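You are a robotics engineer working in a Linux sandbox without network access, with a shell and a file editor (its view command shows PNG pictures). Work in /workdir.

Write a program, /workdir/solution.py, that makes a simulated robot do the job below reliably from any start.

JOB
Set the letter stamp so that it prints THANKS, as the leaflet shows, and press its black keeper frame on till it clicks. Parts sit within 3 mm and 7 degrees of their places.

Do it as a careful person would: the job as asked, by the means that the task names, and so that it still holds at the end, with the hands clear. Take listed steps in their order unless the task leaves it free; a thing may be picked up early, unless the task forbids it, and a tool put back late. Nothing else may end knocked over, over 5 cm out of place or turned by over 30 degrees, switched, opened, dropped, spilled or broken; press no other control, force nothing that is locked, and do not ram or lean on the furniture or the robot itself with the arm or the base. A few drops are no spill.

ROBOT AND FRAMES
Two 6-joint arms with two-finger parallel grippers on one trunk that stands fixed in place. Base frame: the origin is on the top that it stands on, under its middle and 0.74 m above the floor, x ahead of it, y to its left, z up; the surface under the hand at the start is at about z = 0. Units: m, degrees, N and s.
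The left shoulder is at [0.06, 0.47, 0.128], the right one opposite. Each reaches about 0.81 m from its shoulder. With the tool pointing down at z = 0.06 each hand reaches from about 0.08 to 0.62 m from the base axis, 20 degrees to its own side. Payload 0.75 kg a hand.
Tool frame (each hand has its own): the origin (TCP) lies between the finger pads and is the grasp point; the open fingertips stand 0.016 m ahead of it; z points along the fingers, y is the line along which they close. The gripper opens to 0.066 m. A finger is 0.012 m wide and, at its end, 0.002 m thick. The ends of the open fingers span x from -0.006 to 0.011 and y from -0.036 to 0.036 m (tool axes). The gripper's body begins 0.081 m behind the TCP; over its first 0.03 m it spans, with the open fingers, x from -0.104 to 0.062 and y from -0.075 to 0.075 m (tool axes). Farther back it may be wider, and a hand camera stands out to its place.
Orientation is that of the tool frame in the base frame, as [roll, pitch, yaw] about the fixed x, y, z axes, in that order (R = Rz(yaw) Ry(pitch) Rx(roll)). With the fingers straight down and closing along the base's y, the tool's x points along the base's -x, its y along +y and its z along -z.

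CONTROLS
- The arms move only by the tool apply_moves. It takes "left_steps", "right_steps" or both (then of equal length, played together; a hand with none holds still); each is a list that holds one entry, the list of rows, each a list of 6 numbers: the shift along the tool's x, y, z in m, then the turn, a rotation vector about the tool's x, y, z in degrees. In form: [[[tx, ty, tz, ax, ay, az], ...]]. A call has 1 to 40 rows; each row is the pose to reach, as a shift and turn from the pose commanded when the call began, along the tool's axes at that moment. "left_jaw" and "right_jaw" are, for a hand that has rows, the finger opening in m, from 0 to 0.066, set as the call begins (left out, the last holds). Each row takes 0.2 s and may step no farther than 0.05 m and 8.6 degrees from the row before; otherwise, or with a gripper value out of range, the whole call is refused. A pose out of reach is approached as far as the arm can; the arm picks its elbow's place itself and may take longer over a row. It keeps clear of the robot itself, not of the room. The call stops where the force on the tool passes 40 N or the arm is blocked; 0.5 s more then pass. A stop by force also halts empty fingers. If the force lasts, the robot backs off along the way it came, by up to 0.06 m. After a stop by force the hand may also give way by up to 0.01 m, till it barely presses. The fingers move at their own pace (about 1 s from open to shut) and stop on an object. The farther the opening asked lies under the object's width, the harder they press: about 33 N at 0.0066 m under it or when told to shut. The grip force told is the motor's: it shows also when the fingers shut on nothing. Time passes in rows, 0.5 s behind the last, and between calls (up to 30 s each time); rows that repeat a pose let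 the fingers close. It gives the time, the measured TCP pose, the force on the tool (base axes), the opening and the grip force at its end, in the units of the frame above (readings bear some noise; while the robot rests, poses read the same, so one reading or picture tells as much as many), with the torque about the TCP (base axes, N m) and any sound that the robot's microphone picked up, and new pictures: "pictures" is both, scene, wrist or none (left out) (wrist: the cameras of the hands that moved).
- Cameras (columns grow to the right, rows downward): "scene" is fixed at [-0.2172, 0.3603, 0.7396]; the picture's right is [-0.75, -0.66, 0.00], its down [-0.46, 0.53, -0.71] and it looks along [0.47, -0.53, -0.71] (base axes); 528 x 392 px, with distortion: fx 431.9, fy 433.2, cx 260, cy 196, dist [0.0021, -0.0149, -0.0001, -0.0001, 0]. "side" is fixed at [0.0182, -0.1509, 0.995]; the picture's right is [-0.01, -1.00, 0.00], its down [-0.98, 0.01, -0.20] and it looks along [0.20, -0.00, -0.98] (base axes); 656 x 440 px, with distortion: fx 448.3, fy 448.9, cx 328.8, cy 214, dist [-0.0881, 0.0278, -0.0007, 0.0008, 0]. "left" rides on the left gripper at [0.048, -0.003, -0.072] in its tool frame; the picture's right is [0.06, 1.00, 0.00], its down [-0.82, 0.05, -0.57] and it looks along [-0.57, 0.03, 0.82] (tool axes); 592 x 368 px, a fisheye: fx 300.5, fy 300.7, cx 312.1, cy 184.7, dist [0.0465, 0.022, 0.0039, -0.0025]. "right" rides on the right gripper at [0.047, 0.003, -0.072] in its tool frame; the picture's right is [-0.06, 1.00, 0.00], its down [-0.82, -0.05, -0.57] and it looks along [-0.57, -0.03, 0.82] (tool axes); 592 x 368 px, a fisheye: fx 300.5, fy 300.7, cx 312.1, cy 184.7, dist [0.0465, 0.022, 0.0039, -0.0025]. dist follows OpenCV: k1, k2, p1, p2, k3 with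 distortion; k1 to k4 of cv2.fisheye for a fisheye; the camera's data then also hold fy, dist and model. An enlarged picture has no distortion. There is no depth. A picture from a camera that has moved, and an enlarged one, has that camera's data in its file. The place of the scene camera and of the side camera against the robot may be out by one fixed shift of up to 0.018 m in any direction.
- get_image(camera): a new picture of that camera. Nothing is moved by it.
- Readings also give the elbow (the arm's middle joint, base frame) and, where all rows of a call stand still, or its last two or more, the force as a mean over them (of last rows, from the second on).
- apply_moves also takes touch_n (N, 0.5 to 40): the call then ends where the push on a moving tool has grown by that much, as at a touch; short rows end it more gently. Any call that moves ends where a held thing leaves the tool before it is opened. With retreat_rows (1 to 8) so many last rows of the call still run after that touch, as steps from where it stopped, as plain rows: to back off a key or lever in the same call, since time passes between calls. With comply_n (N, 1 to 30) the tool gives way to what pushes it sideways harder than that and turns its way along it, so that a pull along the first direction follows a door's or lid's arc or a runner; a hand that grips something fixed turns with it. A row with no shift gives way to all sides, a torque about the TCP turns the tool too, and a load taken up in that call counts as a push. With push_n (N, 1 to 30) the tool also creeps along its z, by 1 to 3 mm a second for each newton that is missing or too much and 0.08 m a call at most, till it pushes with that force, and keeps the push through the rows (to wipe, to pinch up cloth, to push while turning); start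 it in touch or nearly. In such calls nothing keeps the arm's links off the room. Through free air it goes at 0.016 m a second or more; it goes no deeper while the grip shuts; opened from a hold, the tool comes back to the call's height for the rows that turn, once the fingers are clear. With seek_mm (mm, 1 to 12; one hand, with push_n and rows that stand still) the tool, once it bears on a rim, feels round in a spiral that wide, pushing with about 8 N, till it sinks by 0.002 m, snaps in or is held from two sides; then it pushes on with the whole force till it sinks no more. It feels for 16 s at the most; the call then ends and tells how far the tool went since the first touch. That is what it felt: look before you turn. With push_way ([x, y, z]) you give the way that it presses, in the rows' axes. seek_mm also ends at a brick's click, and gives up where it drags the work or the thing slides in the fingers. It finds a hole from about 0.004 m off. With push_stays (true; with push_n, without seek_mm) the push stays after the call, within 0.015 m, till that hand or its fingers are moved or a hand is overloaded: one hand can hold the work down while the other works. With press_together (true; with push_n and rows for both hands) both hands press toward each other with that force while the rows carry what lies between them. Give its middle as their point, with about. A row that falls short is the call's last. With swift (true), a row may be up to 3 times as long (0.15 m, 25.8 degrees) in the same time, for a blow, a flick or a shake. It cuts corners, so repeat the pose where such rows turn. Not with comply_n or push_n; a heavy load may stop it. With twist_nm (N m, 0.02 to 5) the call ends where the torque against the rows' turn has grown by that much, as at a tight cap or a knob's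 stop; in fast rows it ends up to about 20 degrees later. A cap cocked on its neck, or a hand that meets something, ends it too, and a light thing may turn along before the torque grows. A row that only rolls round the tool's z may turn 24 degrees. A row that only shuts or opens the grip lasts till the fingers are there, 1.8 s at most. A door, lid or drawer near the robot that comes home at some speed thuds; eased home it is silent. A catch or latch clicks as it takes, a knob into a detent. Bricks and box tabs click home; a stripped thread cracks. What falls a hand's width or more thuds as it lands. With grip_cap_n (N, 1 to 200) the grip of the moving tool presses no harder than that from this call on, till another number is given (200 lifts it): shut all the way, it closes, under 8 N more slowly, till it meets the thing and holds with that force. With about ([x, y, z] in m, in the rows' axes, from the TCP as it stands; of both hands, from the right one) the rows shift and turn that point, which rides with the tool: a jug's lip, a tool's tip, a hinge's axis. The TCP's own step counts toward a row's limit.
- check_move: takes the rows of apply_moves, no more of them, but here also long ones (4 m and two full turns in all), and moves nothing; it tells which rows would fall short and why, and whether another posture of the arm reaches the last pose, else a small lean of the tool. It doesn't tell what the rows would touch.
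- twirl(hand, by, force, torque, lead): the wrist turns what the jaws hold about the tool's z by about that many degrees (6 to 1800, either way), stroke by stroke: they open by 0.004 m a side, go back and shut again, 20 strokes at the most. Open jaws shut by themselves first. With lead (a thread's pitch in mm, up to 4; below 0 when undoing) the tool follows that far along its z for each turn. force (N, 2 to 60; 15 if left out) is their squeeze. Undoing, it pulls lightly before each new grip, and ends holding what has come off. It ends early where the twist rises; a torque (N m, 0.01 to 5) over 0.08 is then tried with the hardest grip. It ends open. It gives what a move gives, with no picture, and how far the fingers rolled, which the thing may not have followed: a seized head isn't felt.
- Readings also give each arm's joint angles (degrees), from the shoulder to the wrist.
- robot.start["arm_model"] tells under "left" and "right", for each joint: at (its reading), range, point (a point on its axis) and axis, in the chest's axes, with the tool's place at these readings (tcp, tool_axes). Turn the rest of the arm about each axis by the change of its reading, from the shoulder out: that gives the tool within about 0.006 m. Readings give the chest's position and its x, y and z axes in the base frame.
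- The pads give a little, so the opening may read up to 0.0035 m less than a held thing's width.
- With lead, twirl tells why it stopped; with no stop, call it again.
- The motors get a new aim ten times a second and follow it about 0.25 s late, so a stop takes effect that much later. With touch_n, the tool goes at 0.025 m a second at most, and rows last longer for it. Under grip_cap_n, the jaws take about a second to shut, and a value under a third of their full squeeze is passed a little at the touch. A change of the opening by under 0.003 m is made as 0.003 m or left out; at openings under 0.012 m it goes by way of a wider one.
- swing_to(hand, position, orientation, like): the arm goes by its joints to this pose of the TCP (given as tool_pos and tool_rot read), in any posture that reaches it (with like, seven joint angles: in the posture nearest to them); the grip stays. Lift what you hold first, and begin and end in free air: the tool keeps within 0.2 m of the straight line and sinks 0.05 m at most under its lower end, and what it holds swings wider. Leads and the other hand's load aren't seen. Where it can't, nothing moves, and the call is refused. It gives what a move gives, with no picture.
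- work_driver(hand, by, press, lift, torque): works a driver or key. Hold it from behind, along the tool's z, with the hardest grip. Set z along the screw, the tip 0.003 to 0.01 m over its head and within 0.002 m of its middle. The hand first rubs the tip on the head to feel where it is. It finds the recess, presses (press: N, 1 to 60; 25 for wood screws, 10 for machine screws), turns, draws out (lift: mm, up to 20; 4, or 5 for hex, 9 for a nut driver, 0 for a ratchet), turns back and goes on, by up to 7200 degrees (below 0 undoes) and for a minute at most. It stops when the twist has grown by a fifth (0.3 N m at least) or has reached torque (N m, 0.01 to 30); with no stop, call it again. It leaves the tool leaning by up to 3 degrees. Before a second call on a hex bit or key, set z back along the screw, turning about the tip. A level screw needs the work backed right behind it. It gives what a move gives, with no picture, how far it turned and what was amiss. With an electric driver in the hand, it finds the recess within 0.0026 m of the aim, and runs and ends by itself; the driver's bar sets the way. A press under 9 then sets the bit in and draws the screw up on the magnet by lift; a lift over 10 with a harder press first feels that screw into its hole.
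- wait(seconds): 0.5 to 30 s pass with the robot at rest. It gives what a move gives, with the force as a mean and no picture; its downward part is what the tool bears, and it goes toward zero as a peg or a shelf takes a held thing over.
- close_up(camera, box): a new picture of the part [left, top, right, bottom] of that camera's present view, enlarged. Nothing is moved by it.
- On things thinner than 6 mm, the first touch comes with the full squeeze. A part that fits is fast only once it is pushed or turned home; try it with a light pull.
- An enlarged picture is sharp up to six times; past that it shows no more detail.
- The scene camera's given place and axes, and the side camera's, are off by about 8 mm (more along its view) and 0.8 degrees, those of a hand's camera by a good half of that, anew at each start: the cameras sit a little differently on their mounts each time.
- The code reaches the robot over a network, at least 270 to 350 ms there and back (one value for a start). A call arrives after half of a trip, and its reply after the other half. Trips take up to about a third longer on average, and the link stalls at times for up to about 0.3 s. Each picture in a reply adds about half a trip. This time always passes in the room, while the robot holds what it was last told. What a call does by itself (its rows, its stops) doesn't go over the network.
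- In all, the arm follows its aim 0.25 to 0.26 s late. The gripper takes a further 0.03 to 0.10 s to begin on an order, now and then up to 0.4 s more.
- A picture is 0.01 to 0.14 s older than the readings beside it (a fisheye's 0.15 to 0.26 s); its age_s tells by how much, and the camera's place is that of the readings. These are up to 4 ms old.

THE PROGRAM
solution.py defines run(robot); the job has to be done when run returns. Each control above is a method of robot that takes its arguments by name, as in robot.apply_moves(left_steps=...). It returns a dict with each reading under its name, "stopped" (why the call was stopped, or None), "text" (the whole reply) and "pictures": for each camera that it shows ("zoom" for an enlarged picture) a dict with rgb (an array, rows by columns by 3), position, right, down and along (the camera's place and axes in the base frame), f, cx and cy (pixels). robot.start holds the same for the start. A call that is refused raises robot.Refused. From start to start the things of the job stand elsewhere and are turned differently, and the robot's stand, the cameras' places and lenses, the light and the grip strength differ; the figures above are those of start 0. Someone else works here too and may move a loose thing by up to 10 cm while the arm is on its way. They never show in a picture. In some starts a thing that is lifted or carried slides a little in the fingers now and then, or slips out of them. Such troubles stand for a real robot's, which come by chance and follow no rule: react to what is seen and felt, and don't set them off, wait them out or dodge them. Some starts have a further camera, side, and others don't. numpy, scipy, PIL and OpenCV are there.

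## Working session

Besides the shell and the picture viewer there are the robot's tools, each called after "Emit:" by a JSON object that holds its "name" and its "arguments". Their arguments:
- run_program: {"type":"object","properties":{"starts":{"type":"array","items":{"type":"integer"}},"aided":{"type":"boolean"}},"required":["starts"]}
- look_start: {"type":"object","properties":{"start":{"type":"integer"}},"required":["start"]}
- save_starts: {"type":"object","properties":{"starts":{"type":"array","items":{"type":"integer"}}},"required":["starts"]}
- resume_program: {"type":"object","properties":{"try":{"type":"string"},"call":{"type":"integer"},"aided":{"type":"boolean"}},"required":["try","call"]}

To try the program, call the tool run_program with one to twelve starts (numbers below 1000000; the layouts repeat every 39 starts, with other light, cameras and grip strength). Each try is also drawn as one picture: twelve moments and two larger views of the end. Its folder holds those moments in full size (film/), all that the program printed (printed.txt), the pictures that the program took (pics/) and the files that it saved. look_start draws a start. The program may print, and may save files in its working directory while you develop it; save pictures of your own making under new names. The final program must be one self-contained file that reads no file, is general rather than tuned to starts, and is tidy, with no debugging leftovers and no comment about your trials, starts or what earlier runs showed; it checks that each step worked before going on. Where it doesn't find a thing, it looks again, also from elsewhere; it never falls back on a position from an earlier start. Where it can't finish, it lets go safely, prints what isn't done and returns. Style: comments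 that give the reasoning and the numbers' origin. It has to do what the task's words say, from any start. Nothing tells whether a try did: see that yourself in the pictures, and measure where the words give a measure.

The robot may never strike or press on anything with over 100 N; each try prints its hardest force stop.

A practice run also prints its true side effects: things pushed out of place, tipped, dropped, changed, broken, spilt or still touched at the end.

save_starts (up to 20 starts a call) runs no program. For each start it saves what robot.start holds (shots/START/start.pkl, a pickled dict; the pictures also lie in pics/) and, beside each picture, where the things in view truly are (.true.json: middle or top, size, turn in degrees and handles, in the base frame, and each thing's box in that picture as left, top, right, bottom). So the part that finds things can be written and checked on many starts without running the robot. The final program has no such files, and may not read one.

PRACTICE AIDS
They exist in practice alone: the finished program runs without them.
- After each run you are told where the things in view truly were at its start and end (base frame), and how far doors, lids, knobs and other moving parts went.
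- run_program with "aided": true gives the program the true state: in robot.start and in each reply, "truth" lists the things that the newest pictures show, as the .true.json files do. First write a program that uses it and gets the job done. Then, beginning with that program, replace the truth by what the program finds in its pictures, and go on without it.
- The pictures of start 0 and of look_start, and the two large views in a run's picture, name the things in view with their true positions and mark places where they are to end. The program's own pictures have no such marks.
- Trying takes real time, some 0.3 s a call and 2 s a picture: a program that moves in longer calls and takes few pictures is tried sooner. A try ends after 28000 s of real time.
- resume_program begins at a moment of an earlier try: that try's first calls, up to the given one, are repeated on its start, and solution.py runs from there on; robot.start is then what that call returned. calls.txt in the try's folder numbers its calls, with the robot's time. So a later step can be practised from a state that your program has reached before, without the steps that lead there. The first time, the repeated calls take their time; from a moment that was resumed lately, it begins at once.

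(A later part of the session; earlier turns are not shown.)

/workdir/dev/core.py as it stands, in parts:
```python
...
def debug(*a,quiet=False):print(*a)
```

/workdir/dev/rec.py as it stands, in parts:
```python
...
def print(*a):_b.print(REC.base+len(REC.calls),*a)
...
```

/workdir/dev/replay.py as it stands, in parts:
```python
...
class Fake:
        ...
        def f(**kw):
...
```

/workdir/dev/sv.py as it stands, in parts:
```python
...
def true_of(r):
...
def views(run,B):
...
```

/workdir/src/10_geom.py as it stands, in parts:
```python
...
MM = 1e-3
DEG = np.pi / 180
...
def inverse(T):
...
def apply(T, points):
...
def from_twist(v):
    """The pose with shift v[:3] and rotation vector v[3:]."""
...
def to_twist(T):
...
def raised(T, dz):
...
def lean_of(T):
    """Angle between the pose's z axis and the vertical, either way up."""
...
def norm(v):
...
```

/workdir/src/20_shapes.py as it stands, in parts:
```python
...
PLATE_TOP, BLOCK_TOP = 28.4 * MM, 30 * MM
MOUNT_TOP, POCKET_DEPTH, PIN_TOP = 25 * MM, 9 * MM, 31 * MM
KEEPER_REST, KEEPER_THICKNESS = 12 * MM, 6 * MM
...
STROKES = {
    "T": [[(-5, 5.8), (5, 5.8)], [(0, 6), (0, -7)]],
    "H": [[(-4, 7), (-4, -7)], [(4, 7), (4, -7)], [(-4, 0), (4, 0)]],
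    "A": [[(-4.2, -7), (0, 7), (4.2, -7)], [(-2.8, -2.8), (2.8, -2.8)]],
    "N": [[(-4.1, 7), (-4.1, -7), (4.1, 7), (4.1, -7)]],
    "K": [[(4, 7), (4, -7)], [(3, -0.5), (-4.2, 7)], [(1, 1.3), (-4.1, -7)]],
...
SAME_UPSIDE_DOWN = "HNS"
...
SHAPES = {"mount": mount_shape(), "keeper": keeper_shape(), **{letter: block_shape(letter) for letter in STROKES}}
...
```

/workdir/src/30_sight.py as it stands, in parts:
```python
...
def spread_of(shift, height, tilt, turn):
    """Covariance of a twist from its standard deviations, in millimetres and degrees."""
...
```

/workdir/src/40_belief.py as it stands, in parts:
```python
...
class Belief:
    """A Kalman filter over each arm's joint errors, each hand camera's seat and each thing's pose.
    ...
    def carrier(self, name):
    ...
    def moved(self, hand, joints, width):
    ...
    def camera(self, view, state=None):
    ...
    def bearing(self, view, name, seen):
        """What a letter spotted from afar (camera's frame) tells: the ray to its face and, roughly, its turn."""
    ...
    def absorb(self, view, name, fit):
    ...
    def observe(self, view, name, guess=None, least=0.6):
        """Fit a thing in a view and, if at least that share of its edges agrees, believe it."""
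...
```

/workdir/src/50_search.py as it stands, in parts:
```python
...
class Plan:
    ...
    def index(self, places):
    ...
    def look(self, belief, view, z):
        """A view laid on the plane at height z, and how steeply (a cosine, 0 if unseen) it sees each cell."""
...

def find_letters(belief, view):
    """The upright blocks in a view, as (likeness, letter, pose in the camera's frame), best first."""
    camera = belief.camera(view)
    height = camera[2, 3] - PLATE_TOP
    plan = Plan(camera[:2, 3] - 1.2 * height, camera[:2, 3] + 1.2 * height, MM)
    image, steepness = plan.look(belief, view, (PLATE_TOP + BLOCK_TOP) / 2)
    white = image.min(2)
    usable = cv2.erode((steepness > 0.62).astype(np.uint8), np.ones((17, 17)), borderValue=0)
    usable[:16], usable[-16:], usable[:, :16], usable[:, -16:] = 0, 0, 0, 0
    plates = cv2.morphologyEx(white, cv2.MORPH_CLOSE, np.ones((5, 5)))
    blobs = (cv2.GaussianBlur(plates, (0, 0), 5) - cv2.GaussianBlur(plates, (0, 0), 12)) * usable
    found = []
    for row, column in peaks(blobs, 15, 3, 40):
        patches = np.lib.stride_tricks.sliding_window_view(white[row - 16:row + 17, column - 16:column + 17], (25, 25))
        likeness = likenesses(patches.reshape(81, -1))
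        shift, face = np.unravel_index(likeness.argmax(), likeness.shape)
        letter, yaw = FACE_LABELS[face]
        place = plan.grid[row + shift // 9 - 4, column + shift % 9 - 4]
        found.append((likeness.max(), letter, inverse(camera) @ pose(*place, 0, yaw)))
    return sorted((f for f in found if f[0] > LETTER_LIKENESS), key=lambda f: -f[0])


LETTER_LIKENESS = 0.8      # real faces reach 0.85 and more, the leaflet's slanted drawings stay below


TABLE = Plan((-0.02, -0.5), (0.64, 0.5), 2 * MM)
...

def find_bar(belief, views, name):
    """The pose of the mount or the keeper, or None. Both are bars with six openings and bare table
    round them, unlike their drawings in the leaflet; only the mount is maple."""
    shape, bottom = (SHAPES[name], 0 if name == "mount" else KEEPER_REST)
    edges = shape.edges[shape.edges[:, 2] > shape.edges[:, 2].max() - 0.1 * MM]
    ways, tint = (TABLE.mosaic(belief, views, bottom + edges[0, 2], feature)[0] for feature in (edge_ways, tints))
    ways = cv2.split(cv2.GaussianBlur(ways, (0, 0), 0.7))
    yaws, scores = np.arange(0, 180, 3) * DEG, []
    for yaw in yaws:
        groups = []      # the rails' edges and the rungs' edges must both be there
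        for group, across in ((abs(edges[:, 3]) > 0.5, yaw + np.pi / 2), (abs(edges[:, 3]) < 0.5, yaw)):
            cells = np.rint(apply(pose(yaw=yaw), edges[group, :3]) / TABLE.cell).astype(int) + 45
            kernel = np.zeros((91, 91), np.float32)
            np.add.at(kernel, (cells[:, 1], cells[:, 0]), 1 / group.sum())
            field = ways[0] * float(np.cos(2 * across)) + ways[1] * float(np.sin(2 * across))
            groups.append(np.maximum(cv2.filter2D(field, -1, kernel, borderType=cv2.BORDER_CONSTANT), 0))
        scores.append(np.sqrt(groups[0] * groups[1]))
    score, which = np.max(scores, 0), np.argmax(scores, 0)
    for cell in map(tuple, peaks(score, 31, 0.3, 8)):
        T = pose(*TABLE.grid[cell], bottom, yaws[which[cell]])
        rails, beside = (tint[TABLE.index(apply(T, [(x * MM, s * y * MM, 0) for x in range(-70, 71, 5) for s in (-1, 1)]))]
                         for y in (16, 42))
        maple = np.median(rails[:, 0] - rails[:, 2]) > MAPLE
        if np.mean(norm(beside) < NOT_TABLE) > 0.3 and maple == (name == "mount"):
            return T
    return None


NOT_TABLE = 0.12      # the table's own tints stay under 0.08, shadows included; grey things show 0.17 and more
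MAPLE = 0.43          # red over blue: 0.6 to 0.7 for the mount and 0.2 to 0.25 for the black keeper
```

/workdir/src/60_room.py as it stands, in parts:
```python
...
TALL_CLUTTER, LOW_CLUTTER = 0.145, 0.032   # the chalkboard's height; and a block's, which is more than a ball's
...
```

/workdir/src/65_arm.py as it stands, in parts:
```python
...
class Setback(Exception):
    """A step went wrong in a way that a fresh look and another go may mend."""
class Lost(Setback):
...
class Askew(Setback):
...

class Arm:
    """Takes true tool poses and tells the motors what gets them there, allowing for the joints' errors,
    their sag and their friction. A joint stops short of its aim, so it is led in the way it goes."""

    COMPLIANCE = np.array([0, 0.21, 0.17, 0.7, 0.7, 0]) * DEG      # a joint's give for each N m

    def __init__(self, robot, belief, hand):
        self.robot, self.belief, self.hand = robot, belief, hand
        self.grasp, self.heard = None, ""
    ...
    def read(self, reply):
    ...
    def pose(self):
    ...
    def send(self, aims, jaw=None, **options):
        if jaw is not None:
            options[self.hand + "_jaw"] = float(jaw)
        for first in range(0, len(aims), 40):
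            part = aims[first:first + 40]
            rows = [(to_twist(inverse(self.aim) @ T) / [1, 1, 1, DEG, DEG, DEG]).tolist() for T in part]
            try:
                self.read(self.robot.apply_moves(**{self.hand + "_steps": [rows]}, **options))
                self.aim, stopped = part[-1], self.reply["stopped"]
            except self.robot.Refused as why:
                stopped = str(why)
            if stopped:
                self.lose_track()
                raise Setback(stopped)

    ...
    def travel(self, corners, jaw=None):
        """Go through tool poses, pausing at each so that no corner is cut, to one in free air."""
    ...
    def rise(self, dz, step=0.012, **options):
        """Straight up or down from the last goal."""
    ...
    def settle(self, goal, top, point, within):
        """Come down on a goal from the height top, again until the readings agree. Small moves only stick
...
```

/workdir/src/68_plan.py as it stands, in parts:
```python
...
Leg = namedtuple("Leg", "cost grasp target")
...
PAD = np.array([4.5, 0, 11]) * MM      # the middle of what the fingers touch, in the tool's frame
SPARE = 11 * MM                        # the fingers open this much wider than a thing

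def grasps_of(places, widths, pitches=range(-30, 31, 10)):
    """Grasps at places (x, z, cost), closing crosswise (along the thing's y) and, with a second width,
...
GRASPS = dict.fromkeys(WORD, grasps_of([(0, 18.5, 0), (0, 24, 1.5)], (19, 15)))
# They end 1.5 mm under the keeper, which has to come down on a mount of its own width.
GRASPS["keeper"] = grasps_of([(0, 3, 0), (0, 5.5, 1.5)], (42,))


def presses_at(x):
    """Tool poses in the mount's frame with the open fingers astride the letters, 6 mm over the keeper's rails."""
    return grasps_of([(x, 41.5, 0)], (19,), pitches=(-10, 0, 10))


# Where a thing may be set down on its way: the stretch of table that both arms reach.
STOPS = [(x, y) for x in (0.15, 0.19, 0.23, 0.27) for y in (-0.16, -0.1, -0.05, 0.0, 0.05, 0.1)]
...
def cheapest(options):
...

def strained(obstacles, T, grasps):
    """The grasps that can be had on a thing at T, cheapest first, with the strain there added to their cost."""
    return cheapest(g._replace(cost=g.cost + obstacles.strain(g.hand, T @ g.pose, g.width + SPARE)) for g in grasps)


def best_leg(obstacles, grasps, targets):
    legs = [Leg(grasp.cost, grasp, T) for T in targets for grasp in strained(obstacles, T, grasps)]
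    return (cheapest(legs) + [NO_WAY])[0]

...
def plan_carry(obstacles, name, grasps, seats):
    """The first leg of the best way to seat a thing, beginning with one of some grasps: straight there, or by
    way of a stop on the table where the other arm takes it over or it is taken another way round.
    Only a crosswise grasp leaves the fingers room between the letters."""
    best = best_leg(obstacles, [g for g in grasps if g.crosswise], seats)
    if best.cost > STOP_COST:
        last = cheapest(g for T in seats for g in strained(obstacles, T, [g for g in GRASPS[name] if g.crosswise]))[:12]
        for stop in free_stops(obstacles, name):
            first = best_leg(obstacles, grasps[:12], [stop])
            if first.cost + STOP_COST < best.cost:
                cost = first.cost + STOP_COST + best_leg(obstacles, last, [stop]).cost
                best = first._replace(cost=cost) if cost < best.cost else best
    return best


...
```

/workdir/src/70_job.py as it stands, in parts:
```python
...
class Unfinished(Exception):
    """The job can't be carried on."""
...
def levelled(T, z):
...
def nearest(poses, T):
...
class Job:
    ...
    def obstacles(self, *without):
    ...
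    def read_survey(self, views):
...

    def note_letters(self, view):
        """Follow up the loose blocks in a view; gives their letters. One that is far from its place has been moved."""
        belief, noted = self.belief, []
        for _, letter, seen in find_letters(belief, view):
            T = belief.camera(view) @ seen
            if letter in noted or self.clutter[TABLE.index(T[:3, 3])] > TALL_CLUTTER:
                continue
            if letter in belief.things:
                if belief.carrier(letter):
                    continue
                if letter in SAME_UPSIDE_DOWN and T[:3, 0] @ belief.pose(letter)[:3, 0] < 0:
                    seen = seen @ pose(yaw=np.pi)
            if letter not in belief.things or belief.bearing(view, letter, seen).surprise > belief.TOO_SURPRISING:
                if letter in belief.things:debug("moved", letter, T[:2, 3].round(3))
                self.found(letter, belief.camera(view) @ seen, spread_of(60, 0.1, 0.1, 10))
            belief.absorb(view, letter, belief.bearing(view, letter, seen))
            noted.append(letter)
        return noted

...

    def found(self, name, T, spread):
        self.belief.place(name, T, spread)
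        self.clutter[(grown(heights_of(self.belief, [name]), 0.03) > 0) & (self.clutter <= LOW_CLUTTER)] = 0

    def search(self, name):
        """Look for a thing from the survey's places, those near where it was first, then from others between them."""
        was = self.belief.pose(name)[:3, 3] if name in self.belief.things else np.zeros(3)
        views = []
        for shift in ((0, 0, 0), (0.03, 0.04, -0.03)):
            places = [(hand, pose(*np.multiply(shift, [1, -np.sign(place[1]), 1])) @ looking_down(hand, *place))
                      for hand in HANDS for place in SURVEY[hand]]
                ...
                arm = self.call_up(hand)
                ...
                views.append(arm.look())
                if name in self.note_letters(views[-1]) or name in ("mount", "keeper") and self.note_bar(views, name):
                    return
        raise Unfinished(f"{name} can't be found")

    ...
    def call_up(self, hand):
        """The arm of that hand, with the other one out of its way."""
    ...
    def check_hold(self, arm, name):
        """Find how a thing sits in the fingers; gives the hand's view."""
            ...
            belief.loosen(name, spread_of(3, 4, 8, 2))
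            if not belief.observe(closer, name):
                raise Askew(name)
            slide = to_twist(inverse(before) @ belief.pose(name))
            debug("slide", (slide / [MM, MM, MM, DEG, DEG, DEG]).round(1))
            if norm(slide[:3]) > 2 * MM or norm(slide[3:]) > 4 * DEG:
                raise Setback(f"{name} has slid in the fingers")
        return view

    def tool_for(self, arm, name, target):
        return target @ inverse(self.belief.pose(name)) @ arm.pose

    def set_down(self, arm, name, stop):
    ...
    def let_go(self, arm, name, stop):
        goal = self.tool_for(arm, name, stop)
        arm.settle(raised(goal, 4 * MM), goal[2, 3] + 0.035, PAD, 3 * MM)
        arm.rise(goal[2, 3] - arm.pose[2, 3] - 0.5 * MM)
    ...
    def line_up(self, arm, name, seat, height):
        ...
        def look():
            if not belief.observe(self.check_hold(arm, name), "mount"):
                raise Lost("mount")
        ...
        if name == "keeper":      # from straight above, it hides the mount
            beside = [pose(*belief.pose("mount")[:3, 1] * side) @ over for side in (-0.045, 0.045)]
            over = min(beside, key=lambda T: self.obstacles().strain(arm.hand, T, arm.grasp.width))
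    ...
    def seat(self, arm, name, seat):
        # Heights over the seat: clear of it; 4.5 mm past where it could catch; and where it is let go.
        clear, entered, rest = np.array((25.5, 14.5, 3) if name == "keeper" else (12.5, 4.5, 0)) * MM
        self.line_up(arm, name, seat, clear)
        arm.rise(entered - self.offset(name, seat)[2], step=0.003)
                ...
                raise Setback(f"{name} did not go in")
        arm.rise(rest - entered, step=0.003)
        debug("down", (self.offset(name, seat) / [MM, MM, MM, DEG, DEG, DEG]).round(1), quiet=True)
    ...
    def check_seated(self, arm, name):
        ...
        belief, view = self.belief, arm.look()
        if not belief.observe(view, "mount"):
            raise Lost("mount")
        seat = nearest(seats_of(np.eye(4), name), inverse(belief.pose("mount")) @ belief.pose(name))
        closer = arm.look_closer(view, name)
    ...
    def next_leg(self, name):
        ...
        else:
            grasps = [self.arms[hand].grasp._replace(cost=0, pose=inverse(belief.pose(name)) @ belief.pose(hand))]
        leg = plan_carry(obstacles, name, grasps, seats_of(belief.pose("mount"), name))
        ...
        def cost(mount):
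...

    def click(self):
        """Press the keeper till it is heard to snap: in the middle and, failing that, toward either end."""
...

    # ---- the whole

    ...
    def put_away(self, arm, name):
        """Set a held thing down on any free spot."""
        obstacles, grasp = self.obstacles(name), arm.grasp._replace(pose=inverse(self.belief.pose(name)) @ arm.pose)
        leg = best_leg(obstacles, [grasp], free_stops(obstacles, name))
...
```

```bash
cd /workdir && python3 - <<'E'
def sub(p,*pairs):
    s=open(p).read()
    for a,b in zip(pairs[::2],pairs[1::2]):
        assert a in s,(p,a)
        s=s.replace(a,b)
    open(p,'w').write(s)
sub('src/65_arm.py','''            options[self.hand + "_jaw"] = float(jaw)
''','''            options[self.hand + "_jaw"] = float(jaw)
        aims = [T for start, end in zip([self.aim] + aims, aims) for T in in_rows(start, end)]
''','''class Arm:''','''def in_rows(start, end):
    """Even steps from one pose to another, none beyond what a row may go (0.05 m and 8.6 degrees)."""
    twist = to_twist(inverse(start) @ end)
    count = int(max(norm(twist[:3]) / 0.048, norm(twist[3:]) / (8.2 * DEG))) + 1
    return [start @ from_twist(twist * (k + 1) / count) for k in range(count)]


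class Arm:''')

s=open('src/50_search.py').read()
a=s.index('def find_bar');b=s.index('NOT_TABLE =')
s=s[:a]+'''def find_bar(belief, views, name):
    """The pose of the mount or the keeper, or None. The keeper may lie on its cradle, the table, the mount or the letters."""
    bottoms = [0] if name == "mount" else [KEEPER_REST, 0, MOUNT_TOP, MOUNT_TOP - POCKET_DEPTH + BLOCK_TOP]
    found = [bar for bottom in bottoms for bar in bars_at(belief, views, name, bottom)]
    return max(found, key=lambda bar: bar[0])[1] if found else None


def bars_at(belief, views, name, bottom):
    """Scores and poses of bars with six openings and bare table round them, unlike their drawings
    in the leaflet. Only the mount is maple."""
    edges = SHAPES[name].edges[SHAPES[name].edges[:, 2] > SHAPES[name].edges[:, 2].max() - 0.1 * MM]
'''+s[s.index('    ways, tint = (TABLE.mosaic'):b].replace('''            return T
    return None
''','''            yield score[cell], T
''')+s[b:]
s=s.replace('''def find_letters(belief, view):''','''def find_letters(belief, view):''').replace("if f[0] > LETTER_LIKENESS)","if f[0] > MAYBE)")
s=s.replace('''LETTER_LIKENESS = 0.8      # real faces reach 0.85 and more, the leaflet's slanted drawings stay below
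''','''# Likenesses: faces seen steeply reach 0.85 and more. From aslant they fall to 0.7, where one letter
# may pass for another (up to 0.8) and so may the leaflet's drawings (up to 0.75).
MAYBE, LIKELY, SURE = 0.72, 0.8, 0.85
''')
open('src/50_search.py','w').write(s)

sub('src/68_plan.py','''# They end 1.5 mm under the keeper, which has to come down on a mount of its own width.
GRASPS["keeper"] = grasps_of([(0, 3, 0), (0, 5.5, 1.5)], (42,))
''','''# They end 4 mm under the thin keeper, so it can slide some way without falling, or else just over what it lies on.
GRASPS["keeper"] = grasps_of([(0, 0.5, 0), (0, 5.5, 1.5), (0, 7, 3)], (42,))
''','''

def presses_at(x):
    """Tool poses in the mount's frame with the open fingers astride the letters, 6 mm over the keeper's rails."""
    return grasps_of([(x, 41.5, 0)], (19,), pitches=(-10, 0, 10))
''','''# The keeper is pressed with the open fingers astride the letters: in the middle and, failing that, toward either
# end. These poses are in the mount's frame and stand about 6 mm over the keeper's rails.
PRESSES = [grasps_of([(x, 41.5, abs(x - places[0]) / 15) for x in places], (19,))
           for places in ((0, -22, 22, -44, 44), (44, 22), (-44, -22))]
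''','''def strained(obstacles, T, grasps):
    """The grasps that can be had on a thing at T, cheapest first, with the strain there added to their cost."""
    return cheapest(g._replace(cost=g.cost + obstacles.strain(g.hand, T @ g.pose, g.width + SPARE)) for g in grasps)


def best_leg(obstacles, grasps, targets):
    legs = [Leg(grasp.cost, grasp, T) for T in targets for grasp in strained(obstacles, T, grasps)]
''','''def overhang(tool):
    """How high over its place a thing must be let go for the fingertips to stay clear; tool is in the thing's frame."""
    return max(0.0, 0.7 * MM - apply(tool, FINGERTIPS)[:, 2].min())


def strained(obstacles, T, grasps, letting_go=False):
    """The grasps that can be had on a thing at T, cheapest first, with the strain there added to their cost."""
    def strain(grasp):
        return obstacles.strain(grasp.hand, raised(T @ grasp.pose, letting_go and overhang(grasp.pose)), grasp.width + SPARE)
    return cheapest(grasp._replace(cost=grasp.cost + strain(grasp)) for grasp in grasps)


def best_leg(obstacles, grasps, targets, letting_go=True):
    legs = [Leg(grasp.cost, grasp, T) for T in targets for grasp in strained(obstacles, T, grasps, letting_go)]
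''','''if g.crosswise]))[:12]''','''if g.crosswise], True))[:24]''',
'best_leg(obstacles, last, [stop]).cost','best_leg(obstacles, last, [stop], letting_go=False).cost',
'''SPARE = 11 * MM ''','''FINGERTIPS = np.array([[-0.3, 0, 15.5], [9.5, 0, 15.5]]) * MM
SPARE = 11 * MM ''')

s=open('src/70_job.py').read()
a=s.index('    def note_letters');b=s.index('    def found(')
s=s[:a]+'''    def note_letters(self, view, wanted=None):
        """Follow up the loose blocks in a view; gives their letters. One that is far from its place has been moved."""
        belief, noted = self.belief, []
        for likeness, letter, seen in find_letters(belief, view):
            T = belief.camera(view) @ seen
            if letter in noted or belief.carrier(letter) or self.clutter[TABLE.index(T[:3, 3])] > TALL_CLUTTER:
                continue
            known = letter in belief.things
            if known and letter in SAME_UPSIDE_DOWN and T[:3, 0] @ belief.pose(letter)[:3, 0] < 0:
                seen = seen @ pose(yaw=np.pi)
            if not known or belief.bearing(view, letter, seen).surprise > belief.TOO_SURPRISING:
                taken = any(norm(belief.pose(other)[:2, 3] - T[:2, 3]) < 0.015 for other in belief.things if other != letter)
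                if likeness < (SURE if taken else MAYBE if letter == wanted else SURE if known else LIKELY):
                    continue
                if known:debug("moved", letter, T[:2, 3].round(3), "%.2f" % likeness)
                self.found(letter, belief.camera(view) @ seen, spread_of(60, 0.1, 0.1, 10))
            belief.absorb(view, letter, belief.bearing(view, letter, seen))
            noted.append(letter)
        return noted

    def note_bar(self, views, name):
        """Look for the mount or the keeper in some views; gives whether it is there."""
        belief, T = self.belief, find_bar(self.belief, views, name)
        if T is None:
            return False
        if name in belief.things:
            T = nearest([T, T @ pose(yaw=np.pi)], belief.pose(name))
        self.found(name, T, spread_of(6, 0.3, 0.1, 2) if name == "mount" else spread_of(6, 6, 3, 2))
        if not any([belief.observe(view, name, least=0.45) for view in views]):
            return False
        T = belief.pose(name)
        for bottom in (0, KEEPER_REST):      # its height shows poorly from above, but there are few that it can lie at
            if name == "keeper" and abs(T[2, 3] - bottom) < 6 * MM and lean_of(T) < 4 * DEG:
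                self.found(name, levelled(T, bottom), spread_of(4, 0.3, 0.1, 1))
                for view in views:
                    belief.observe(view, name)
        debug("bar", name, T[:3, 3].round(4), "%.1f" % (lean_of(T) / DEG), quiet=abs(T[2, 3] - KEEPER_REST * (name == "keeper")) < 3 * MM)
        return True

'''+s[b:]
a=s.index('    def click(');b=s.index('    # ---- the whole')
s=s[:a]+'''    def clicked(self):
        return any(word in arm.heard for arm in self.arms.values() for word in ("snap", "click"))

    def click(self):
        """Press on the keeper, a little harder each time, till it is heard to snap."""
        belief = self.belief
        for presses in PRESSES:
            for press in [] if self.clicked() else strained(self.obstacles(), belief.pose("mount"), presses)[:1]:
                arm = self.call_up(press.hand)
                self.travel(arm, raised(belief.pose("mount") @ press.pose, 0.03), press.width + SPARE)
                if not belief.observe(arm.look(), "mount", least=0.5):
                    raise Lost("mount")
                goal = belief.pose("mount") @ press.pose
                arm.settle(goal, goal[2, 3] + 0.025, PAD, 1.2 * MM)
                arm.rise(goal[2, 3] - arm.pose[2, 3] - 5 * MM, step=0.003)
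                force = 5
                # Push fits take up to 30 N; the reading includes friction, and the robot stops at 40 N.
                while arm.press(force - 2, force) < 33 and force < 50 and not self.clicked():
                    debug("press", force, arm.reply[arm.hand + "_ft_force"], "%.1f" % ((arm.pose[2, 3] - goal[2, 3]) / MM), quiet=True)
                    force += 4
                debug("pressed", press.hand, press.pose[0, 3].round(3), force, arm.reply[arm.hand + "_ft_force"])
                arm.press(*np.linspace(force, 0, 4))
                arm.rise(0.04)
        if not self.clicked():
            raise Unfinished("the keeper would not click")

'''+s[b:]
open('src/70_job.py','w').write(s)
sub('src/70_job.py','name in self.note_letters(views[-1])','name in self.note_letters(views[-1], name)',
'''            if not belief.observe(closer, name):
                raise Askew(name)''','''            if not belief.observe(closer, name, least=0.55):
                raise Askew(name)''',
'''            if norm(slide[:3]) > 2 * MM or norm(slide[3:]) > 4 * DEG:
                raise Setback(f"{name} has slid in the fingers")''','''            if norm(slide[:2]) > 4 * MM or norm(slide[3:]) > 4 * DEG:      # enough to call for another posture
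                raise Setback(f"{name} has slid in the fingers")''',
'''        goal = self.tool_for(arm, name, stop)
        arm.settle(''','''        goal = raised(self.tool_for(arm, name, stop), overhang(self.hold_on(arm, name)))
        arm.settle(''',
'''    def tool_for(self, arm, name, target):
        return target @ inverse(self.belief.pose(name)) @ arm.pose
''','''    def hold_on(self, arm, name):
        """The tool's pose in the frame of the thing that it holds."""
        return inverse(self.belief.pose(name)) @ arm.pose

    def tool_for(self, arm, name, target):
        return target @ self.hold_on(arm, name)
''',
'''            if not belief.observe(self.check_hold(arm, name), "mount"):''','''            if not belief.observe(self.check_hold(arm, name), "mount", least=0.5):''',
'(-0.045, 0.045)','(-0.055, 0.055)',
'''        # Heights over the seat: clear of it; 4.5 mm past where it could catch; and where it is let go.
        clear, entered, rest = np.array((25.5, 14.5, 3) if name == "keeper" else (12.5, 4.5, 0)) * MM
''','''        # Heights over the seat: clear of it, and 4.5 mm past where the thing could catch.
        clear, entered = np.array((25.5, 14.5) if name == "keeper" else (12.5, 4.5)) * MM
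''','arm.rise(rest - entered, step=0.003)','arm.rise(overhang(self.hold_on(arm, name)) - entered, step=0.003)',
'''        if not belief.observe(view, "mount"):
            raise Lost("mount")
        seat =''','''        if not belief.observe(view, "mount", least=0.5):
            raise Lost("mount")
        seat =''',
'pose=inverse(belief.pose(name)) @ belief.pose(hand))]','pose=self.hold_on(self.arms[hand], name))]',
'arm.grasp._replace(pose=inverse(self.belief.pose(name)) @ arm.pose)','arm.grasp._replace(pose=self.hold_on(arm, name))')
E
sh dev/mk.sh; cd dev; cat > svall.py <<'E'
"""replay the recorded surveys with the present code and compare with the truth"""
from replay import *
import core,sys
core.debug=lambda *a,**k:print('   ',*a) if a[0]=='moved' or not k.get('quiet') else None
for run in sys.argv[1:]:
    F=Fake(run);J=Job(F);t=time.time();V=[v for v,_ in zip(views(run,Belief()),range(11))];J.read_survey(V);B=J.belief;tr=true_of(int(run.split('start')[1]))
    e={n:(B.pose(n)[:2,3]-tr[n][:2])/MM for n in B.things if n in tr}
    print(run,'%.0fs'%(time.time()-t),'missing',[n for n in [*STROKES,'mount','keeper'] if n not in B.things],'shift',np.median(list(e.values()),0).round(0),'worst %.0f'%max(norm(v-np.median(list(e.values()),0)) for v in e.values()),'keeper z %.1f'%(B.pose('keeper')[2,3]/MM))
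E
python3 svall.py 012_start9 013_start9 014_start9 015_start1 016_start39 016_start41 016_start43 016_start47 016_start51 016_start56
```

```text
012_start9 15s missing [] shift [-2. -1.] worst 1 keeper z 12.0
013_start9 14s missing [] shift [-2. -1.] worst 1 keeper z 12.1
014_start9 14s missing [] shift [-1. -1.] worst 1 keeper z 12.1
015_start1 14s missing [] shift [-6. -1.] worst 2 keeper z 11.7
016_start39 15s missing [] shift [-2. -1.] worst 5 keeper z 11.7
016_start41 15s missing [] shift [ 6. -1.] worst 2 keeper z 12.1
016_start43 14s missing [] shift [ 2.  0.] worst 3 keeper z 11.7
016_start47 16s missing [] shift [-2. -3.] worst 8 keeper z 12.1
016_start51 15s missing [] shift [ 6. -2.] worst 2 keeper z 11.7
016_start56 14s missing [] shift [ 8.  7.] worst 8 keeper z 11.8
```

Emit:
{"name": "run_program", "arguments": {"starts": [57,63,65,69,74,75,78,95]}}

```text
start 57: the program ran to its end; ended at 592 s after 249 calls; force stops 0; side effects: none; picture: runs/017_start57/film.png
truly, at the start (base frame, m): maple stamp mount middle [0.117, -0.286, 0.016], turned -159.0 degrees; red letter block middle [0.259, -0.052, 0.015], turned 59.0 degrees; orange letter block middle [0.307, -0.351, 0.015], turned 169.0 degrees; yellow letter block middle [0.289, -0.003, 0.015], turned 111.0 degrees; green letter block middle [0.122, -0.1, 0.015], turned 38.0 degrees; blue letter block middle [0.279, -0.236, 0.015], turned -103.0 degrees; purple letter block middle [0.219, -0.148, 0.015], turned 168.0 degrees; black keeper frame middle [0.36, -0.16, 0.015], turned -90.0 degrees; pink letter block middle [0.303, 0.04, 0.015], turned -90.0 degrees; leaflet middle [0.56, -0.036, 0.133], turned -84.0 degrees; white ball finial middle [0.245, 0.222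, 0.011], turned -90.0 degrees; treats chalkboard middle [0.375, 0.27, 0.072], turned -90.0 degrees; teal letter block middle [0.303, -0.3, 0.015], turned -90.0 degrees; white ball finial middle [0.245, 0.28, 0.011], turned -90.0 degrees
truly, at the end (base frame, m): maple stamp mount middle [0.117, -0.287, 0.016], turned -159.0 degrees; red letter block middle [0.065, -0.307, 0.031], turned -159.0 degrees; orange letter block middle [0.086, -0.299, 0.031], turned -159.0 degrees; yellow letter block middle [0.106, -0.291, 0.031], turned -159.0 degrees; green letter block middle [0.127, -0.283, 0.031], turned -159.0 degrees; blue letter block middle [0.147, -0.275, 0.031], turned -159.0 degrees; purple letter block middle [0.168, -0.267, 0.031], turned 21.0 degrees; black keeper frame middle [0.117, -0.287, 0.028], turned -159.0 degrees; treats chalkboard middle [0.375, 0.27, 0.072], turned -90.0 degrees; terrazzo sign foot middle [0.28, 0.44, 0.016], turned -90.0 degrees; teal letter block middle [0.303, -0.3, 0.015], turned -90.0 degrees; white ball finial middle [0.245, 0.28, 0.011], turned -90.0 degrees; white ball finial middle [0.245, 0.222, 0.011], turned -90.0 degrees; grooved post middle [0.317, 0.625, 0.08], turned 0.0 degrees; grooved post middle [0.253, 0.625, 0.08], turned 0.0 degrees; leaflet middle [0.594, 0.53, 0.133], turned -90.0 degrees
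27 T right 4.6 
51 H right 3.9 
92 N right 2.3 
136 nudged [-0.  -2.7  8.4 -0.5 -0.3  0.3]
138 K: K did not go in
180 keeper right 2.6 
199 nudged [-0.6  0.9 18.1  0.2  0.2  0.4]
201 keeper: keeper did not go in
214 after False [ 0. -0.  0. -0. -0.  0.]
214 keeper: keeper is not where it was
216 bar keeper [ 0.1125 -0.2875  0.0399] 7.9
216 keeper right 3.0 
244 # apply_moves {'heard': 'snap'}
245 pressed right -0.008 21 [1.3, 2.5, 23.5]
247 The stamp is set and its keeper has clicked.

start 63: the program ran to its end; ended at 657 s after 274 calls; force stops 0; side effects: none; picture: runs/017_start63/film.png
truly, at the start (base frame, m): maple stamp mount middle [0.197, -0.072, 0.016], turned 4.0 degrees; red letter block middle [0.068, 0.039, 0.015], turned -86.0 degrees; orange letter block middle [0.438, 0.05, 0.015], turned -167.0 degrees; yellow letter block middle [0.235, 0.235, 0.015], turned 1.0 degrees; green letter block middle [0.296, -0.149, 0.015], turned -119.0 degrees; blue letter block middle [0.371, -0.262, 0.015], turned -49.0 degrees; purple letter block middle [0.243, -0.184, 0.015], turned -153.0 degrees; black keeper frame middle [0.36, -0.06, 0.015], turned -90.0 degrees; pink letter block middle [0.303, 0.14, 0.015], turned -90.0 degrees; leaflet middle [0.583, 0.025, 0.133], turned -94.0 degrees; teal letter block middle [0.303, -0.2, 0.015], turned -90.0 degrees; treats chalkboard middle [0.375, 0.37, 0.072], turned -90.0 degrees; white ball finial middle [0.245, 0.322, 0.011], turned -90.0 degrees; white ball finial middle [0.245, 0.38, 0.011], turned -90.0 degrees
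truly, at the end (base frame, m): maple stamp mount middle [0.197, -0.074, 0.016], turned 4.0 degrees; red letter block middle [0.142, -0.077, 0.031], turned -176.0 degrees; orange letter block middle [0.164, -0.076, 0.031], turned 4.0 degrees; yellow letter block middle [0.186, -0.074, 0.031], turned -176.0 degrees; green letter block middle [0.208, -0.072, 0.031], turned -176.0 degrees; blue letter block middle [0.23, -0.071, 0.031], turned -176.0 degrees; purple letter block middle [0.252, -0.069, 0.031], turned 4.0 degrees; black keeper frame middle [0.197, -0.074, 0.028], turned 4.0 degrees; treats chalkboard middle [0.375, 0.37, 0.072], turned -90.0 degrees; white ball finial middle [0.245, 0.38, 0.011], turned -90.0 degrees; white ball finial middle [0.245, 0.322, 0.011], turned -90.0 degrees; terrazzo sign foot middle [0.28, 0.54, 0.016], turned -90.0 degrees; teal letter block middle [0.303, -0.2, 0.015], turned -90.0 degrees; pink letter block middle [0.303, 0.14, 0.015], turned -90.0 degrees; grooved post middle [0.317, 0.725, 0.08], turned 0.0 degrees; grooved post middle [0.253, 0.725, 0.08], turned 0.0 degrees
27 T right 4.7 [ 0.15 -0.16]
136 nudged [-0.1 -1.6  2.3 -0.5  0.3  0.1]
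202 nudged [-0.8 -1.4 19.3 -0.1  0.1 -0.2]
204 keeper: keeper did not go in
217 nudged [ 0.3 -0.3 14.1  0.1  0.2 -0.4]
223 after False [ 0.  0.  0. -0. -0. -0.]
223 keeper: keeper does not sit right
269 # apply_moves {'heard': 'snap'}
270 pressed right 0.004 25 [-1.6, -4.2, 24.7]
272 The stamp is set and its keeper has clicked.

start 65: the program ran to its end; ended at 78 s after 29 calls; force stops 0; side effects: none; picture: runs/017_start65/film.png
truly, at the start (base frame, m): maple stamp mount middle [0.119, 0.048, 0.016], turned 72.0 degrees; red letter block middle [0.176, 0.188, 0.015], turned -25.0 degrees; orange letter block middle [0.302, -0.038, 0.015], turned 177.0 degrees; yellow letter block middle [0.214, -0.007, 0.015], turned -124.0 degrees; green letter block middle [0.409, -0.011, 0.015], turned 98.0 degrees; blue letter block middle [0.411, 0.065, 0.015], turned -108.0 degrees; purple letter block middle [0.198, 0.12, 0.015], turned -98.0 degrees; black keeper frame middle [0.36, -0.06, 0.015], turned -90.0 degrees; teal letter block middle [0.303, -0.2, 0.015], turned -90.0 degrees; pink letter block middle [0.303, 0.14, 0.015], turned -90.0 degrees; treats chalkboard middle [0.375, 0.37, 0.072], turned -90.0 degrees; white ball finial middle [0.245, 0.322, 0.011], turned -90.0 degrees; leaflet middle [0.591, 0.056, 0.133], turned -94.0 degrees; white ball finial middle [0.245, 0.38, 0.011], turned -90.0 degrees; terrazzo sign foot middle [0.28, 0.54, 0.016], turned -90.0 degrees
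truly, at the end (base frame, m): maple stamp mount middle [0.119, 0.048, 0.016], turned 72.0 degrees; red letter block middle [0.176, 0.188, 0.015], turned -25.0 degrees; orange letter block middle [0.302, -0.038, 0.015], turned 177.0 degrees; yellow letter block middle [0.214, -0.007, 0.015], turned -124.0 degrees; green letter block middle [0.409, -0.011, 0.015], turned 98.0 degrees; blue letter block middle [0.411, 0.065, 0.015], turned -108.0 degrees; purple letter block middle [0.198, 0.12, 0.015], turned -98.0 degrees; black keeper frame middle [0.36, -0.06, 0.015], turned -90.0 degrees; treats chalkboard middle [0.375, 0.37, 0.072], turned -90.0 degrees; white ball finial middle [0.245, 0.38, 0.011], turned -90.0 degrees; white ball finial middle [0.245, 0.322, 0.011], turned -90.0 degrees; terrazzo sign foot middle [0.28, 0.54, 0.016], turned -90.0 degrees; teal letter block middle [0.303, -0.2, 0.015], turned -90.0 degrees; pink letter block middle [0.303, 0.14, 0.015], turned -90.0 degrees; grooved post middle [0.317, 0.725, 0.08], turned 0.0 degrees; grooved post middle [0.253, 0.725, 0.08], turned 0.0 degrees
27 Stopped, as there is no way to bring T to its place. Not done: T, H, A, N, K, S, keeper, click.

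start 69: the program ran to its end; ended at 474 s after 200 calls; force stops 0; side effects: none; picture: runs/017_start69/film.png
truly, at the start (base frame, m): maple stamp mount middle [0.38, -0.189, 0.016], turned -96.0 degrees; red letter block middle [0.054, -0.071, 0.015], turned 160.0 degrees; orange letter block middle [0.249, -0.117, 0.015], turned 94.0 degrees; yellow letter block middle [0.204, -0.176, 0.015], turned -45.0 degrees; green letter block middle [0.167, -0.082, 0.015], turned 114.0 degrees; blue letter block middle [0.178, -0.255, 0.015], turned -60.0 degrees; purple letter block middle [0.293, -0.008, 0.015], turned 105.0 degrees; black keeper frame middle [0.31, -0.16, 0.015], turned -90.0 degrees; pink letter block middle [0.253, 0.04, 0.015], turned -90.0 degrees; leaflet middle [0.532, -0.118, 0.133], turned -91.0 degrees; treats chalkboard middle [0.325, 0.27, 0.072], turned -90.0 degrees; teal letter block middle [0.253, -0.3, 0.015], turned -90.0 degrees; white ball finial middle [0.195, 0.222, 0.011], turned -90.0 degrees; white ball finial middle [0.195, 0.28, 0.011], turned -90.0 degrees
truly, at the end (base frame, m): maple stamp mount middle [0.376, -0.19, 0.016], turned -97.0 degrees; red letter block middle [0.383, -0.136, 0.031], turned 83.0 degrees; orange letter block middle [0.38, -0.157, 0.031], turned -97.0 degrees; yellow letter block middle [0.377, -0.179, 0.031], turned 83.0 degrees; green letter block middle [0.375, -0.201, 0.031], turned 83.0 degrees; blue letter block middle [0.372, -0.223, 0.031], turned 83.0 degrees; purple letter block middle [0.369, -0.245, 0.031], turned -97.0 degrees; black keeper frame middle [0.376, -0.19, 0.028], turned -97.0 degrees; treats chalkboard middle [0.325, 0.27, 0.072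], turned -90.0 degrees; terrazzo sign foot middle [0.23, 0.44, 0.016], turned -90.0 degrees; teal letter block middle [0.253, -0.3, 0.015], turned -90.0 degrees; white ball finial middle [0.195, 0.28, 0.011], turned -90.0 degrees; grooved post middle [0.267, 0.625, 0.08], turned 0.0 degrees; white ball finial middle [0.195, 0.222, 0.011], turned -90.0 degrees; grooved post middle [0.203, 0.625, 0.08], turned 0.0 degrees; leaflet middle [0.544, 0.53, 0.133], turned -90.0 degrees
178 nudged [-1.5  1.4 10.8  0.4  0.3  0.1]
195 # apply_moves {'heard': 'snap'}
196 pressed right 0.004 25 [-3.5, -1.8, 20.9]
198 The stamp is set and its keeper has clicked.

start 74: the program ran to its end; ended at 693 s after 286 calls; force stops 0; side effects: none; picture: runs/017_start74/film.png
truly, at the start (base frame, m): maple stamp mount middle [0.159, 0.169, 0.016], turned 86.0 degrees; red letter block middle [0.11, -0.112, 0.015], turned -16.0 degrees; orange letter block middle [0.182, -0.157, 0.015], turned -135.0 degrees; yellow letter block middle [0.244, 0.095, 0.015], turned 125.0 degrees; green letter block middle [0.118, -0.056, 0.015], turned 82.0 degrees; blue letter block middle [0.238, -0.377, 0.015], turned 148.0 degrees; purple letter block middle [0.374, -0.134, 0.015], turned -56.0 degrees; black keeper frame middle [0.31, -0.06, 0.015], turned -90.0 degrees; treats chalkboard middle [0.325, 0.37, 0.072], turned -90.0 degrees; pink letter block middle [0.253, 0.14, 0.015], turned -90.0 degrees; teal letter block middle [0.253, -0.2, 0.015], turned -90.0 degrees; leaflet middle [0.547, -0.024, 0.133], turned -87.0 degrees; white ball finial middle [0.195, 0.322, 0.011], turned -90.0 degrees; white ball finial middle [0.195, 0.38, 0.011], turned -90.0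 degrees; terrazzo sign foot middle [0.23, 0.54, 0.016], turned -90.0 degrees
truly, at the end (base frame, m): maple stamp mount middle [0.161, 0.171, 0.016], turned 86.0 degrees; red letter block middle [0.165, 0.225, 0.031], turned 86.0 degrees; orange letter block middle [0.163, 0.204, 0.031], turned 86.0 degrees; yellow letter block middle [0.162, 0.181, 0.031], turned 86.0 degrees; green letter block middle [0.16, 0.16, 0.031], turned 86.0 degrees; blue letter block middle [0.158, 0.138, 0.031], turned 86.0 degrees; purple letter block middle [0.156, 0.116, 0.031], turned -94.0 degrees; black keeper frame middle [0.161, 0.171, 0.028], turned 85.0 degrees; treats chalkboard middle [0.325, 0.37, 0.072], turned -90.0 degrees; white ball finial middle [0.195, 0.38, 0.011], turned -90.0 degrees; white ball finial middle [0.195, 0.322, 0.011], turned -90.0 degrees; terrazzo sign foot middle [0.23, 0.54, 0.016], turned -90.0 degrees; teal letter block middle [0.253, -0.2, 0.015], turned -90.0 degrees; pink letter block middle [0.253, 0.14, 0.015], turned -90.0 degrees; leaflet middle [0.544, 0.63, 0.133], turned -90.0 degrees; grooved post middle [0.267, 0.725, 0.08], turned 0.0 degrees
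27 T right 3.0 [ 0.15 -0.05]
61 H right 3.0 [ 0.15 -0.05]
152 hold 0.73 2
152 slide [-3.4 -0.3  3.8 -2.  -1.9 -1.5]
156 hold 0.76 8
158 nudged [ 3.7 -0.3 12.2  0.2 -2.3 -0.3]
160 K: K did not go in
161 K right 3.5 [ 0.15 -0.05]
164 hold 0.72 1
164 slide [ 1.8  0.7 -1.6  1.8 -0.3  1.9]
216 nudged [-3.  -0.7  9.4 -0.3  0.9 -0.1]
218 S: S did not go in
219 S right 3.7 [ 0.15 -0.05]
281 # apply_moves {'heard': 'snap'}
282 pressed left 0.004 25 [0.8, 0.0, 21.2]
284 The stamp is set and its keeper has clicked.

start 75: the program ran to its end; ended at 605 s after 251 calls; force stops 0; side effects: none; picture: runs/017_start75/film.png
truly, at the start (base frame, m): maple stamp mount middle [0.157, -0.313, 0.016], turned -7.0 degrees; red letter block middle [0.148, 0.069, 0.015], turned -169.0 degrees; orange letter block middle [0.471, -0.143, 0.015], turned -93.0 degrees; yellow letter block middle [0.212, 0.248, 0.015], turned -171.0 degrees; green letter block middle [0.233, -0.194, 0.015], turned 100.0 degrees; blue letter block middle [0.284, 0.009, 0.015], turned -74.0 degrees; purple letter block middle [0.216, 0.156, 0.015], turned -155.0 degrees; black keeper frame middle [0.36, -0.06, 0.015], turned -90.0 degrees; treats chalkboard middle [0.375, 0.37, 0.072], turned -90.0 degrees; terrazzo sign foot middle [0.28, 0.54, 0.016], turned -90.0 degrees; leaflet middle [0.594, 0.63, 0.133], turned -90.0 degrees; white ball finial middle [0.245, 0.38, 0.011], turned -90.0 degrees; teal letter block middle [0.303, -0.2, 0.015], turned -90.0 degrees; grooved post middle [0.317, 0.725, 0.08], turned 0.0 degrees; white ball finial middle [0.245, 0.322, 0.011], turned -90.0 degrees; grooved post middle [0.253, 0.725, 0.08], turned 0.0 degrees
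truly, at the end (base frame, m): maple stamp mount middle [0.159, -0.314, 0.016], turned -7.0 degrees; red letter block middle [0.214, -0.32, 0.031], turned -6.0 degrees; orange letter block middle [0.193, -0.318, 0.031], turned -6.0 degrees; yellow letter block middle [0.17, -0.315, 0.031], turned -7.0 degrees; green letter block middle [0.148, -0.313, 0.031], turned 173.0 degrees; blue letter block middle [0.127, -0.31, 0.031], turned -6.0 degrees; purple letter block middle [0.105, -0.308, 0.031], turned 173.0 degrees; black keeper frame middle [0.159, -0.314, 0.028], turned -7.0 degrees; treats chalkboard middle [0.375, 0.37, 0.072], turned -90.0 degrees; white ball finial middle [0.245, 0.38, 0.011], turned -90.0 degrees; white ball finial middle [0.245, 0.322, 0.011], turned -90.0 degrees; terrazzo sign foot middle [0.28, 0.54, 0.016], turned -90.0 degrees; teal letter block middle [0.303, -0.2, 0.015], turned -90.0 degrees; pink letter block middle [0.303, 0.14, 0.015], turned -90.0 degrees; grooved post middle [0.317, 0.725, 0.08], turned 0.0 degrees; grooved post middle [0.253, 0.725, 0.08], turned 0.0 degrees
66 hold 0.70 0
66 slide [-0.9  0.1  0.3  0.1  2.7 -0.4]
71 nudged [ 1.3  1.1  7.8  0.3 -1.7 -0.2]
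73 H: H did not go in
82 hold 0.71 0
82 slide [-0.7  0.   0.2  0.   1.9 -0.3]
88 A left 5.4 [ 0.15 -0.05]
103 A right 2.4 
124 N right 3.1 
145 K right 4.2 
154 hold 0.80 2
160 nudged [ 1.   0.7  8.   0.  -1.3 -0.3]
162 K: K did not go in
163 K right 2.9 
178 S left 8.0 [ 0.15 -0.05]
193 S right 5.0 
246 # apply_moves {'heard': 'snap'}
247 pressed right 0.008 21 [0.9, 0.7, 23.1]
249 The stamp is set and its keeper has clicked.

start 78: the program ran to its end; ended at 650 s after 259 calls; force stops 0; side effects: none; picture: runs/017_start78/film.png
truly, at the start (base frame, m): maple stamp mount middle [0.157, -0.146, 0.016], turned -6.0 degrees; red letter block middle [0.17, 0.239, 0.015], turned 51.0 degrees; orange letter block middle [0.335, -0.375, 0.015], turned 160.0 degrees; yellow letter block middle [0.291, 0.178, 0.015], turned 157.0 degrees; green letter block middle [0.253, 0.031, 0.015], turned -166.0 degrees; blue letter block middle [0.316, -0.274, 0.015], turned 2.0 degrees; purple letter block middle [0.42, -0.167, 0.015], turned 114.0 degrees; black keeper frame middle [0.36, -0.06, 0.015], turned -90.0 degrees; treats chalkboard middle [0.375, 0.37, 0.072], turned -90.0 degrees; terrazzo sign foot middle [0.28, 0.54, 0.016], turned -90.0 degrees; white ball finial middle [0.245, 0.38, 0.011], turned -90.0 degrees; leaflet middle [0.594, 0.63, 0.133], turned -90.0 degrees; white ball finial middle [0.245, 0.322, 0.011], turned -90.0 degrees; grooved post middle [0.317, 0.725, 0.08], turned 0.0 degrees; grooved post middle [0.253, 0.725, 0.08], turned 0.0 degrees; teal letter block middle [0.303, -0.2, 0.015], turned -90.0 degrees
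truly, at the end (base frame, m): maple stamp mount middle [0.157, -0.146, 0.016], turned -7.0 degrees; red letter block middle [0.102, -0.14, 0.031], turned 173.0 degrees; orange letter block middle [0.124, -0.142, 0.031], turned 173.0 degrees; yellow letter block middle [0.146, -0.145, 0.031], turned 173.0 degrees; green letter block middle [0.168, -0.148, 0.031], turned -7.0 degrees; blue letter block middle [0.189, -0.15, 0.031], turned 173.0 degrees; purple letter block middle [0.211, -0.153, 0.031], turned 173.0 degrees; black keeper frame middle [0.157, -0.146, 0.028], turned -7.0 degrees; treats chalkboard middle [0.375, 0.37, 0.072], turned -90.0 degrees; white ball finial middle [0.245, 0.38, 0.011], turned -90.0 degrees; white ball finial middle [0.245, 0.322, 0.011], turned -90.0 degrees; terrazzo sign foot middle [0.28, 0.54, 0.016], turned -90.0 degrees; teal letter block middle [0.303, -0.2, 0.015], turned -90.0 degrees; pink letter block middle [0.303, 0.14, 0.015], turned -90.0 degrees; grooved post middle [0.317, 0.725, 0.08], turned 0.0 degrees; grooved post middle [0.253, 0.725, 0.08], turned 0.0 degrees
27 T left 3.1 [ 0.15 -0.05]
59 hold 0.92 20
77 H: the fingers closed to 0 mm on H
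80 H: H is not where it was
82 moved H [ 0.418 -0.383] 0.89
103 A left 3.3 [ 0.15 -0.05]
224 nudged [-0.1 -0.8 17.7 -0.4  0.  -0. ]
226 keeper: keeper did not go in
254 # apply_moves {'heard': 'snap'}
255 pressed right 0.004 25 [-1.4, -1.5, 22.4]
257 The stamp is set and its keeper has clicked.

start 95: the program ran to its end; ended at 88 s after 33 calls; force stops 0; side effects: none; picture: runs/017_start95/film.png
truly, at the start (base frame, m): maple stamp mount middle [0.138, 0.215, 0.016], turned 163.0 degrees; red letter block middle [0.424, -0.128, 0.015], turned 176.0 degrees; orange letter block middle [0.418, -0.254, 0.015], turned -127.0 degrees; yellow letter block middle [0.082, 0.097, 0.015], turned -4.0 degrees; green letter block middle [0.223, -0.168, 0.015], turned -180.0 degrees; blue letter block middle [0.421, -0.185, 0.015], turned -5.0 degrees; purple letter block middle [0.44, -0.034, 0.015], turned 51.0 degrees; black keeper frame middle [0.36, -0.06, 0.015], turned -90.0 degrees; pink letter block middle [0.303, 0.14, 0.015], turned -90.0 degrees; teal letter block middle [0.303, -0.2, 0.015], turned -90.0 degrees; treats chalkboard middle [0.375, 0.37, 0.072], turned -90.0 degrees; white ball finial middle [0.245, 0.322, 0.011], turned -90.0 degrees; leaflet middle [0.578, -0.013, 0.133], turned -90.0 degrees; white ball finial middle [0.245, 0.38, 0.011], turned -90.0 degrees
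truly, at the end (base frame, m): maple stamp mount middle [0.138, 0.215, 0.016], turned 163.0 degrees; red letter block middle [0.424, -0.128, 0.015], turned 176.0 degrees; orange letter block middle [0.418, -0.254, 0.015], turned -127.0 degrees; yellow letter block middle [0.082, 0.097, 0.015], turned -4.0 degrees; green letter block middle [0.223, -0.168, 0.015], turned -180.0 degrees; blue letter block middle [0.421, -0.185, 0.015], turned -5.0 degrees; purple letter block middle [0.44, -0.034, 0.015], turned 51.0 degrees; black keeper frame middle [0.36, -0.06, 0.015], turned -90.0 degrees; treats chalkboard middle [0.375, 0.37, 0.072], turned -90.0 degrees; white ball finial middle [0.245, 0.38, 0.011], turned -90.0 degrees; white ball finial middle [0.245, 0.322, 0.011], turned -90.0 degrees; terrazzo sign foot middle [0.28, 0.54, 0.016], turned -90.0 degrees; teal letter block middle [0.303, -0.2, 0.015], turned -90.0 degrees; pink letter block middle [0.303, 0.14, 0.015], turned -90.0 degrees; grooved post middle [0.317, 0.725, 0.08], turned 0.0 degrees; grooved post middle [0.253, 0.725, 0.08], turned 0.0 degrees
31 Stopped, as there is no way to bring T to its place. Not done: T, H, A, N, K, S, keeper, click.
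```

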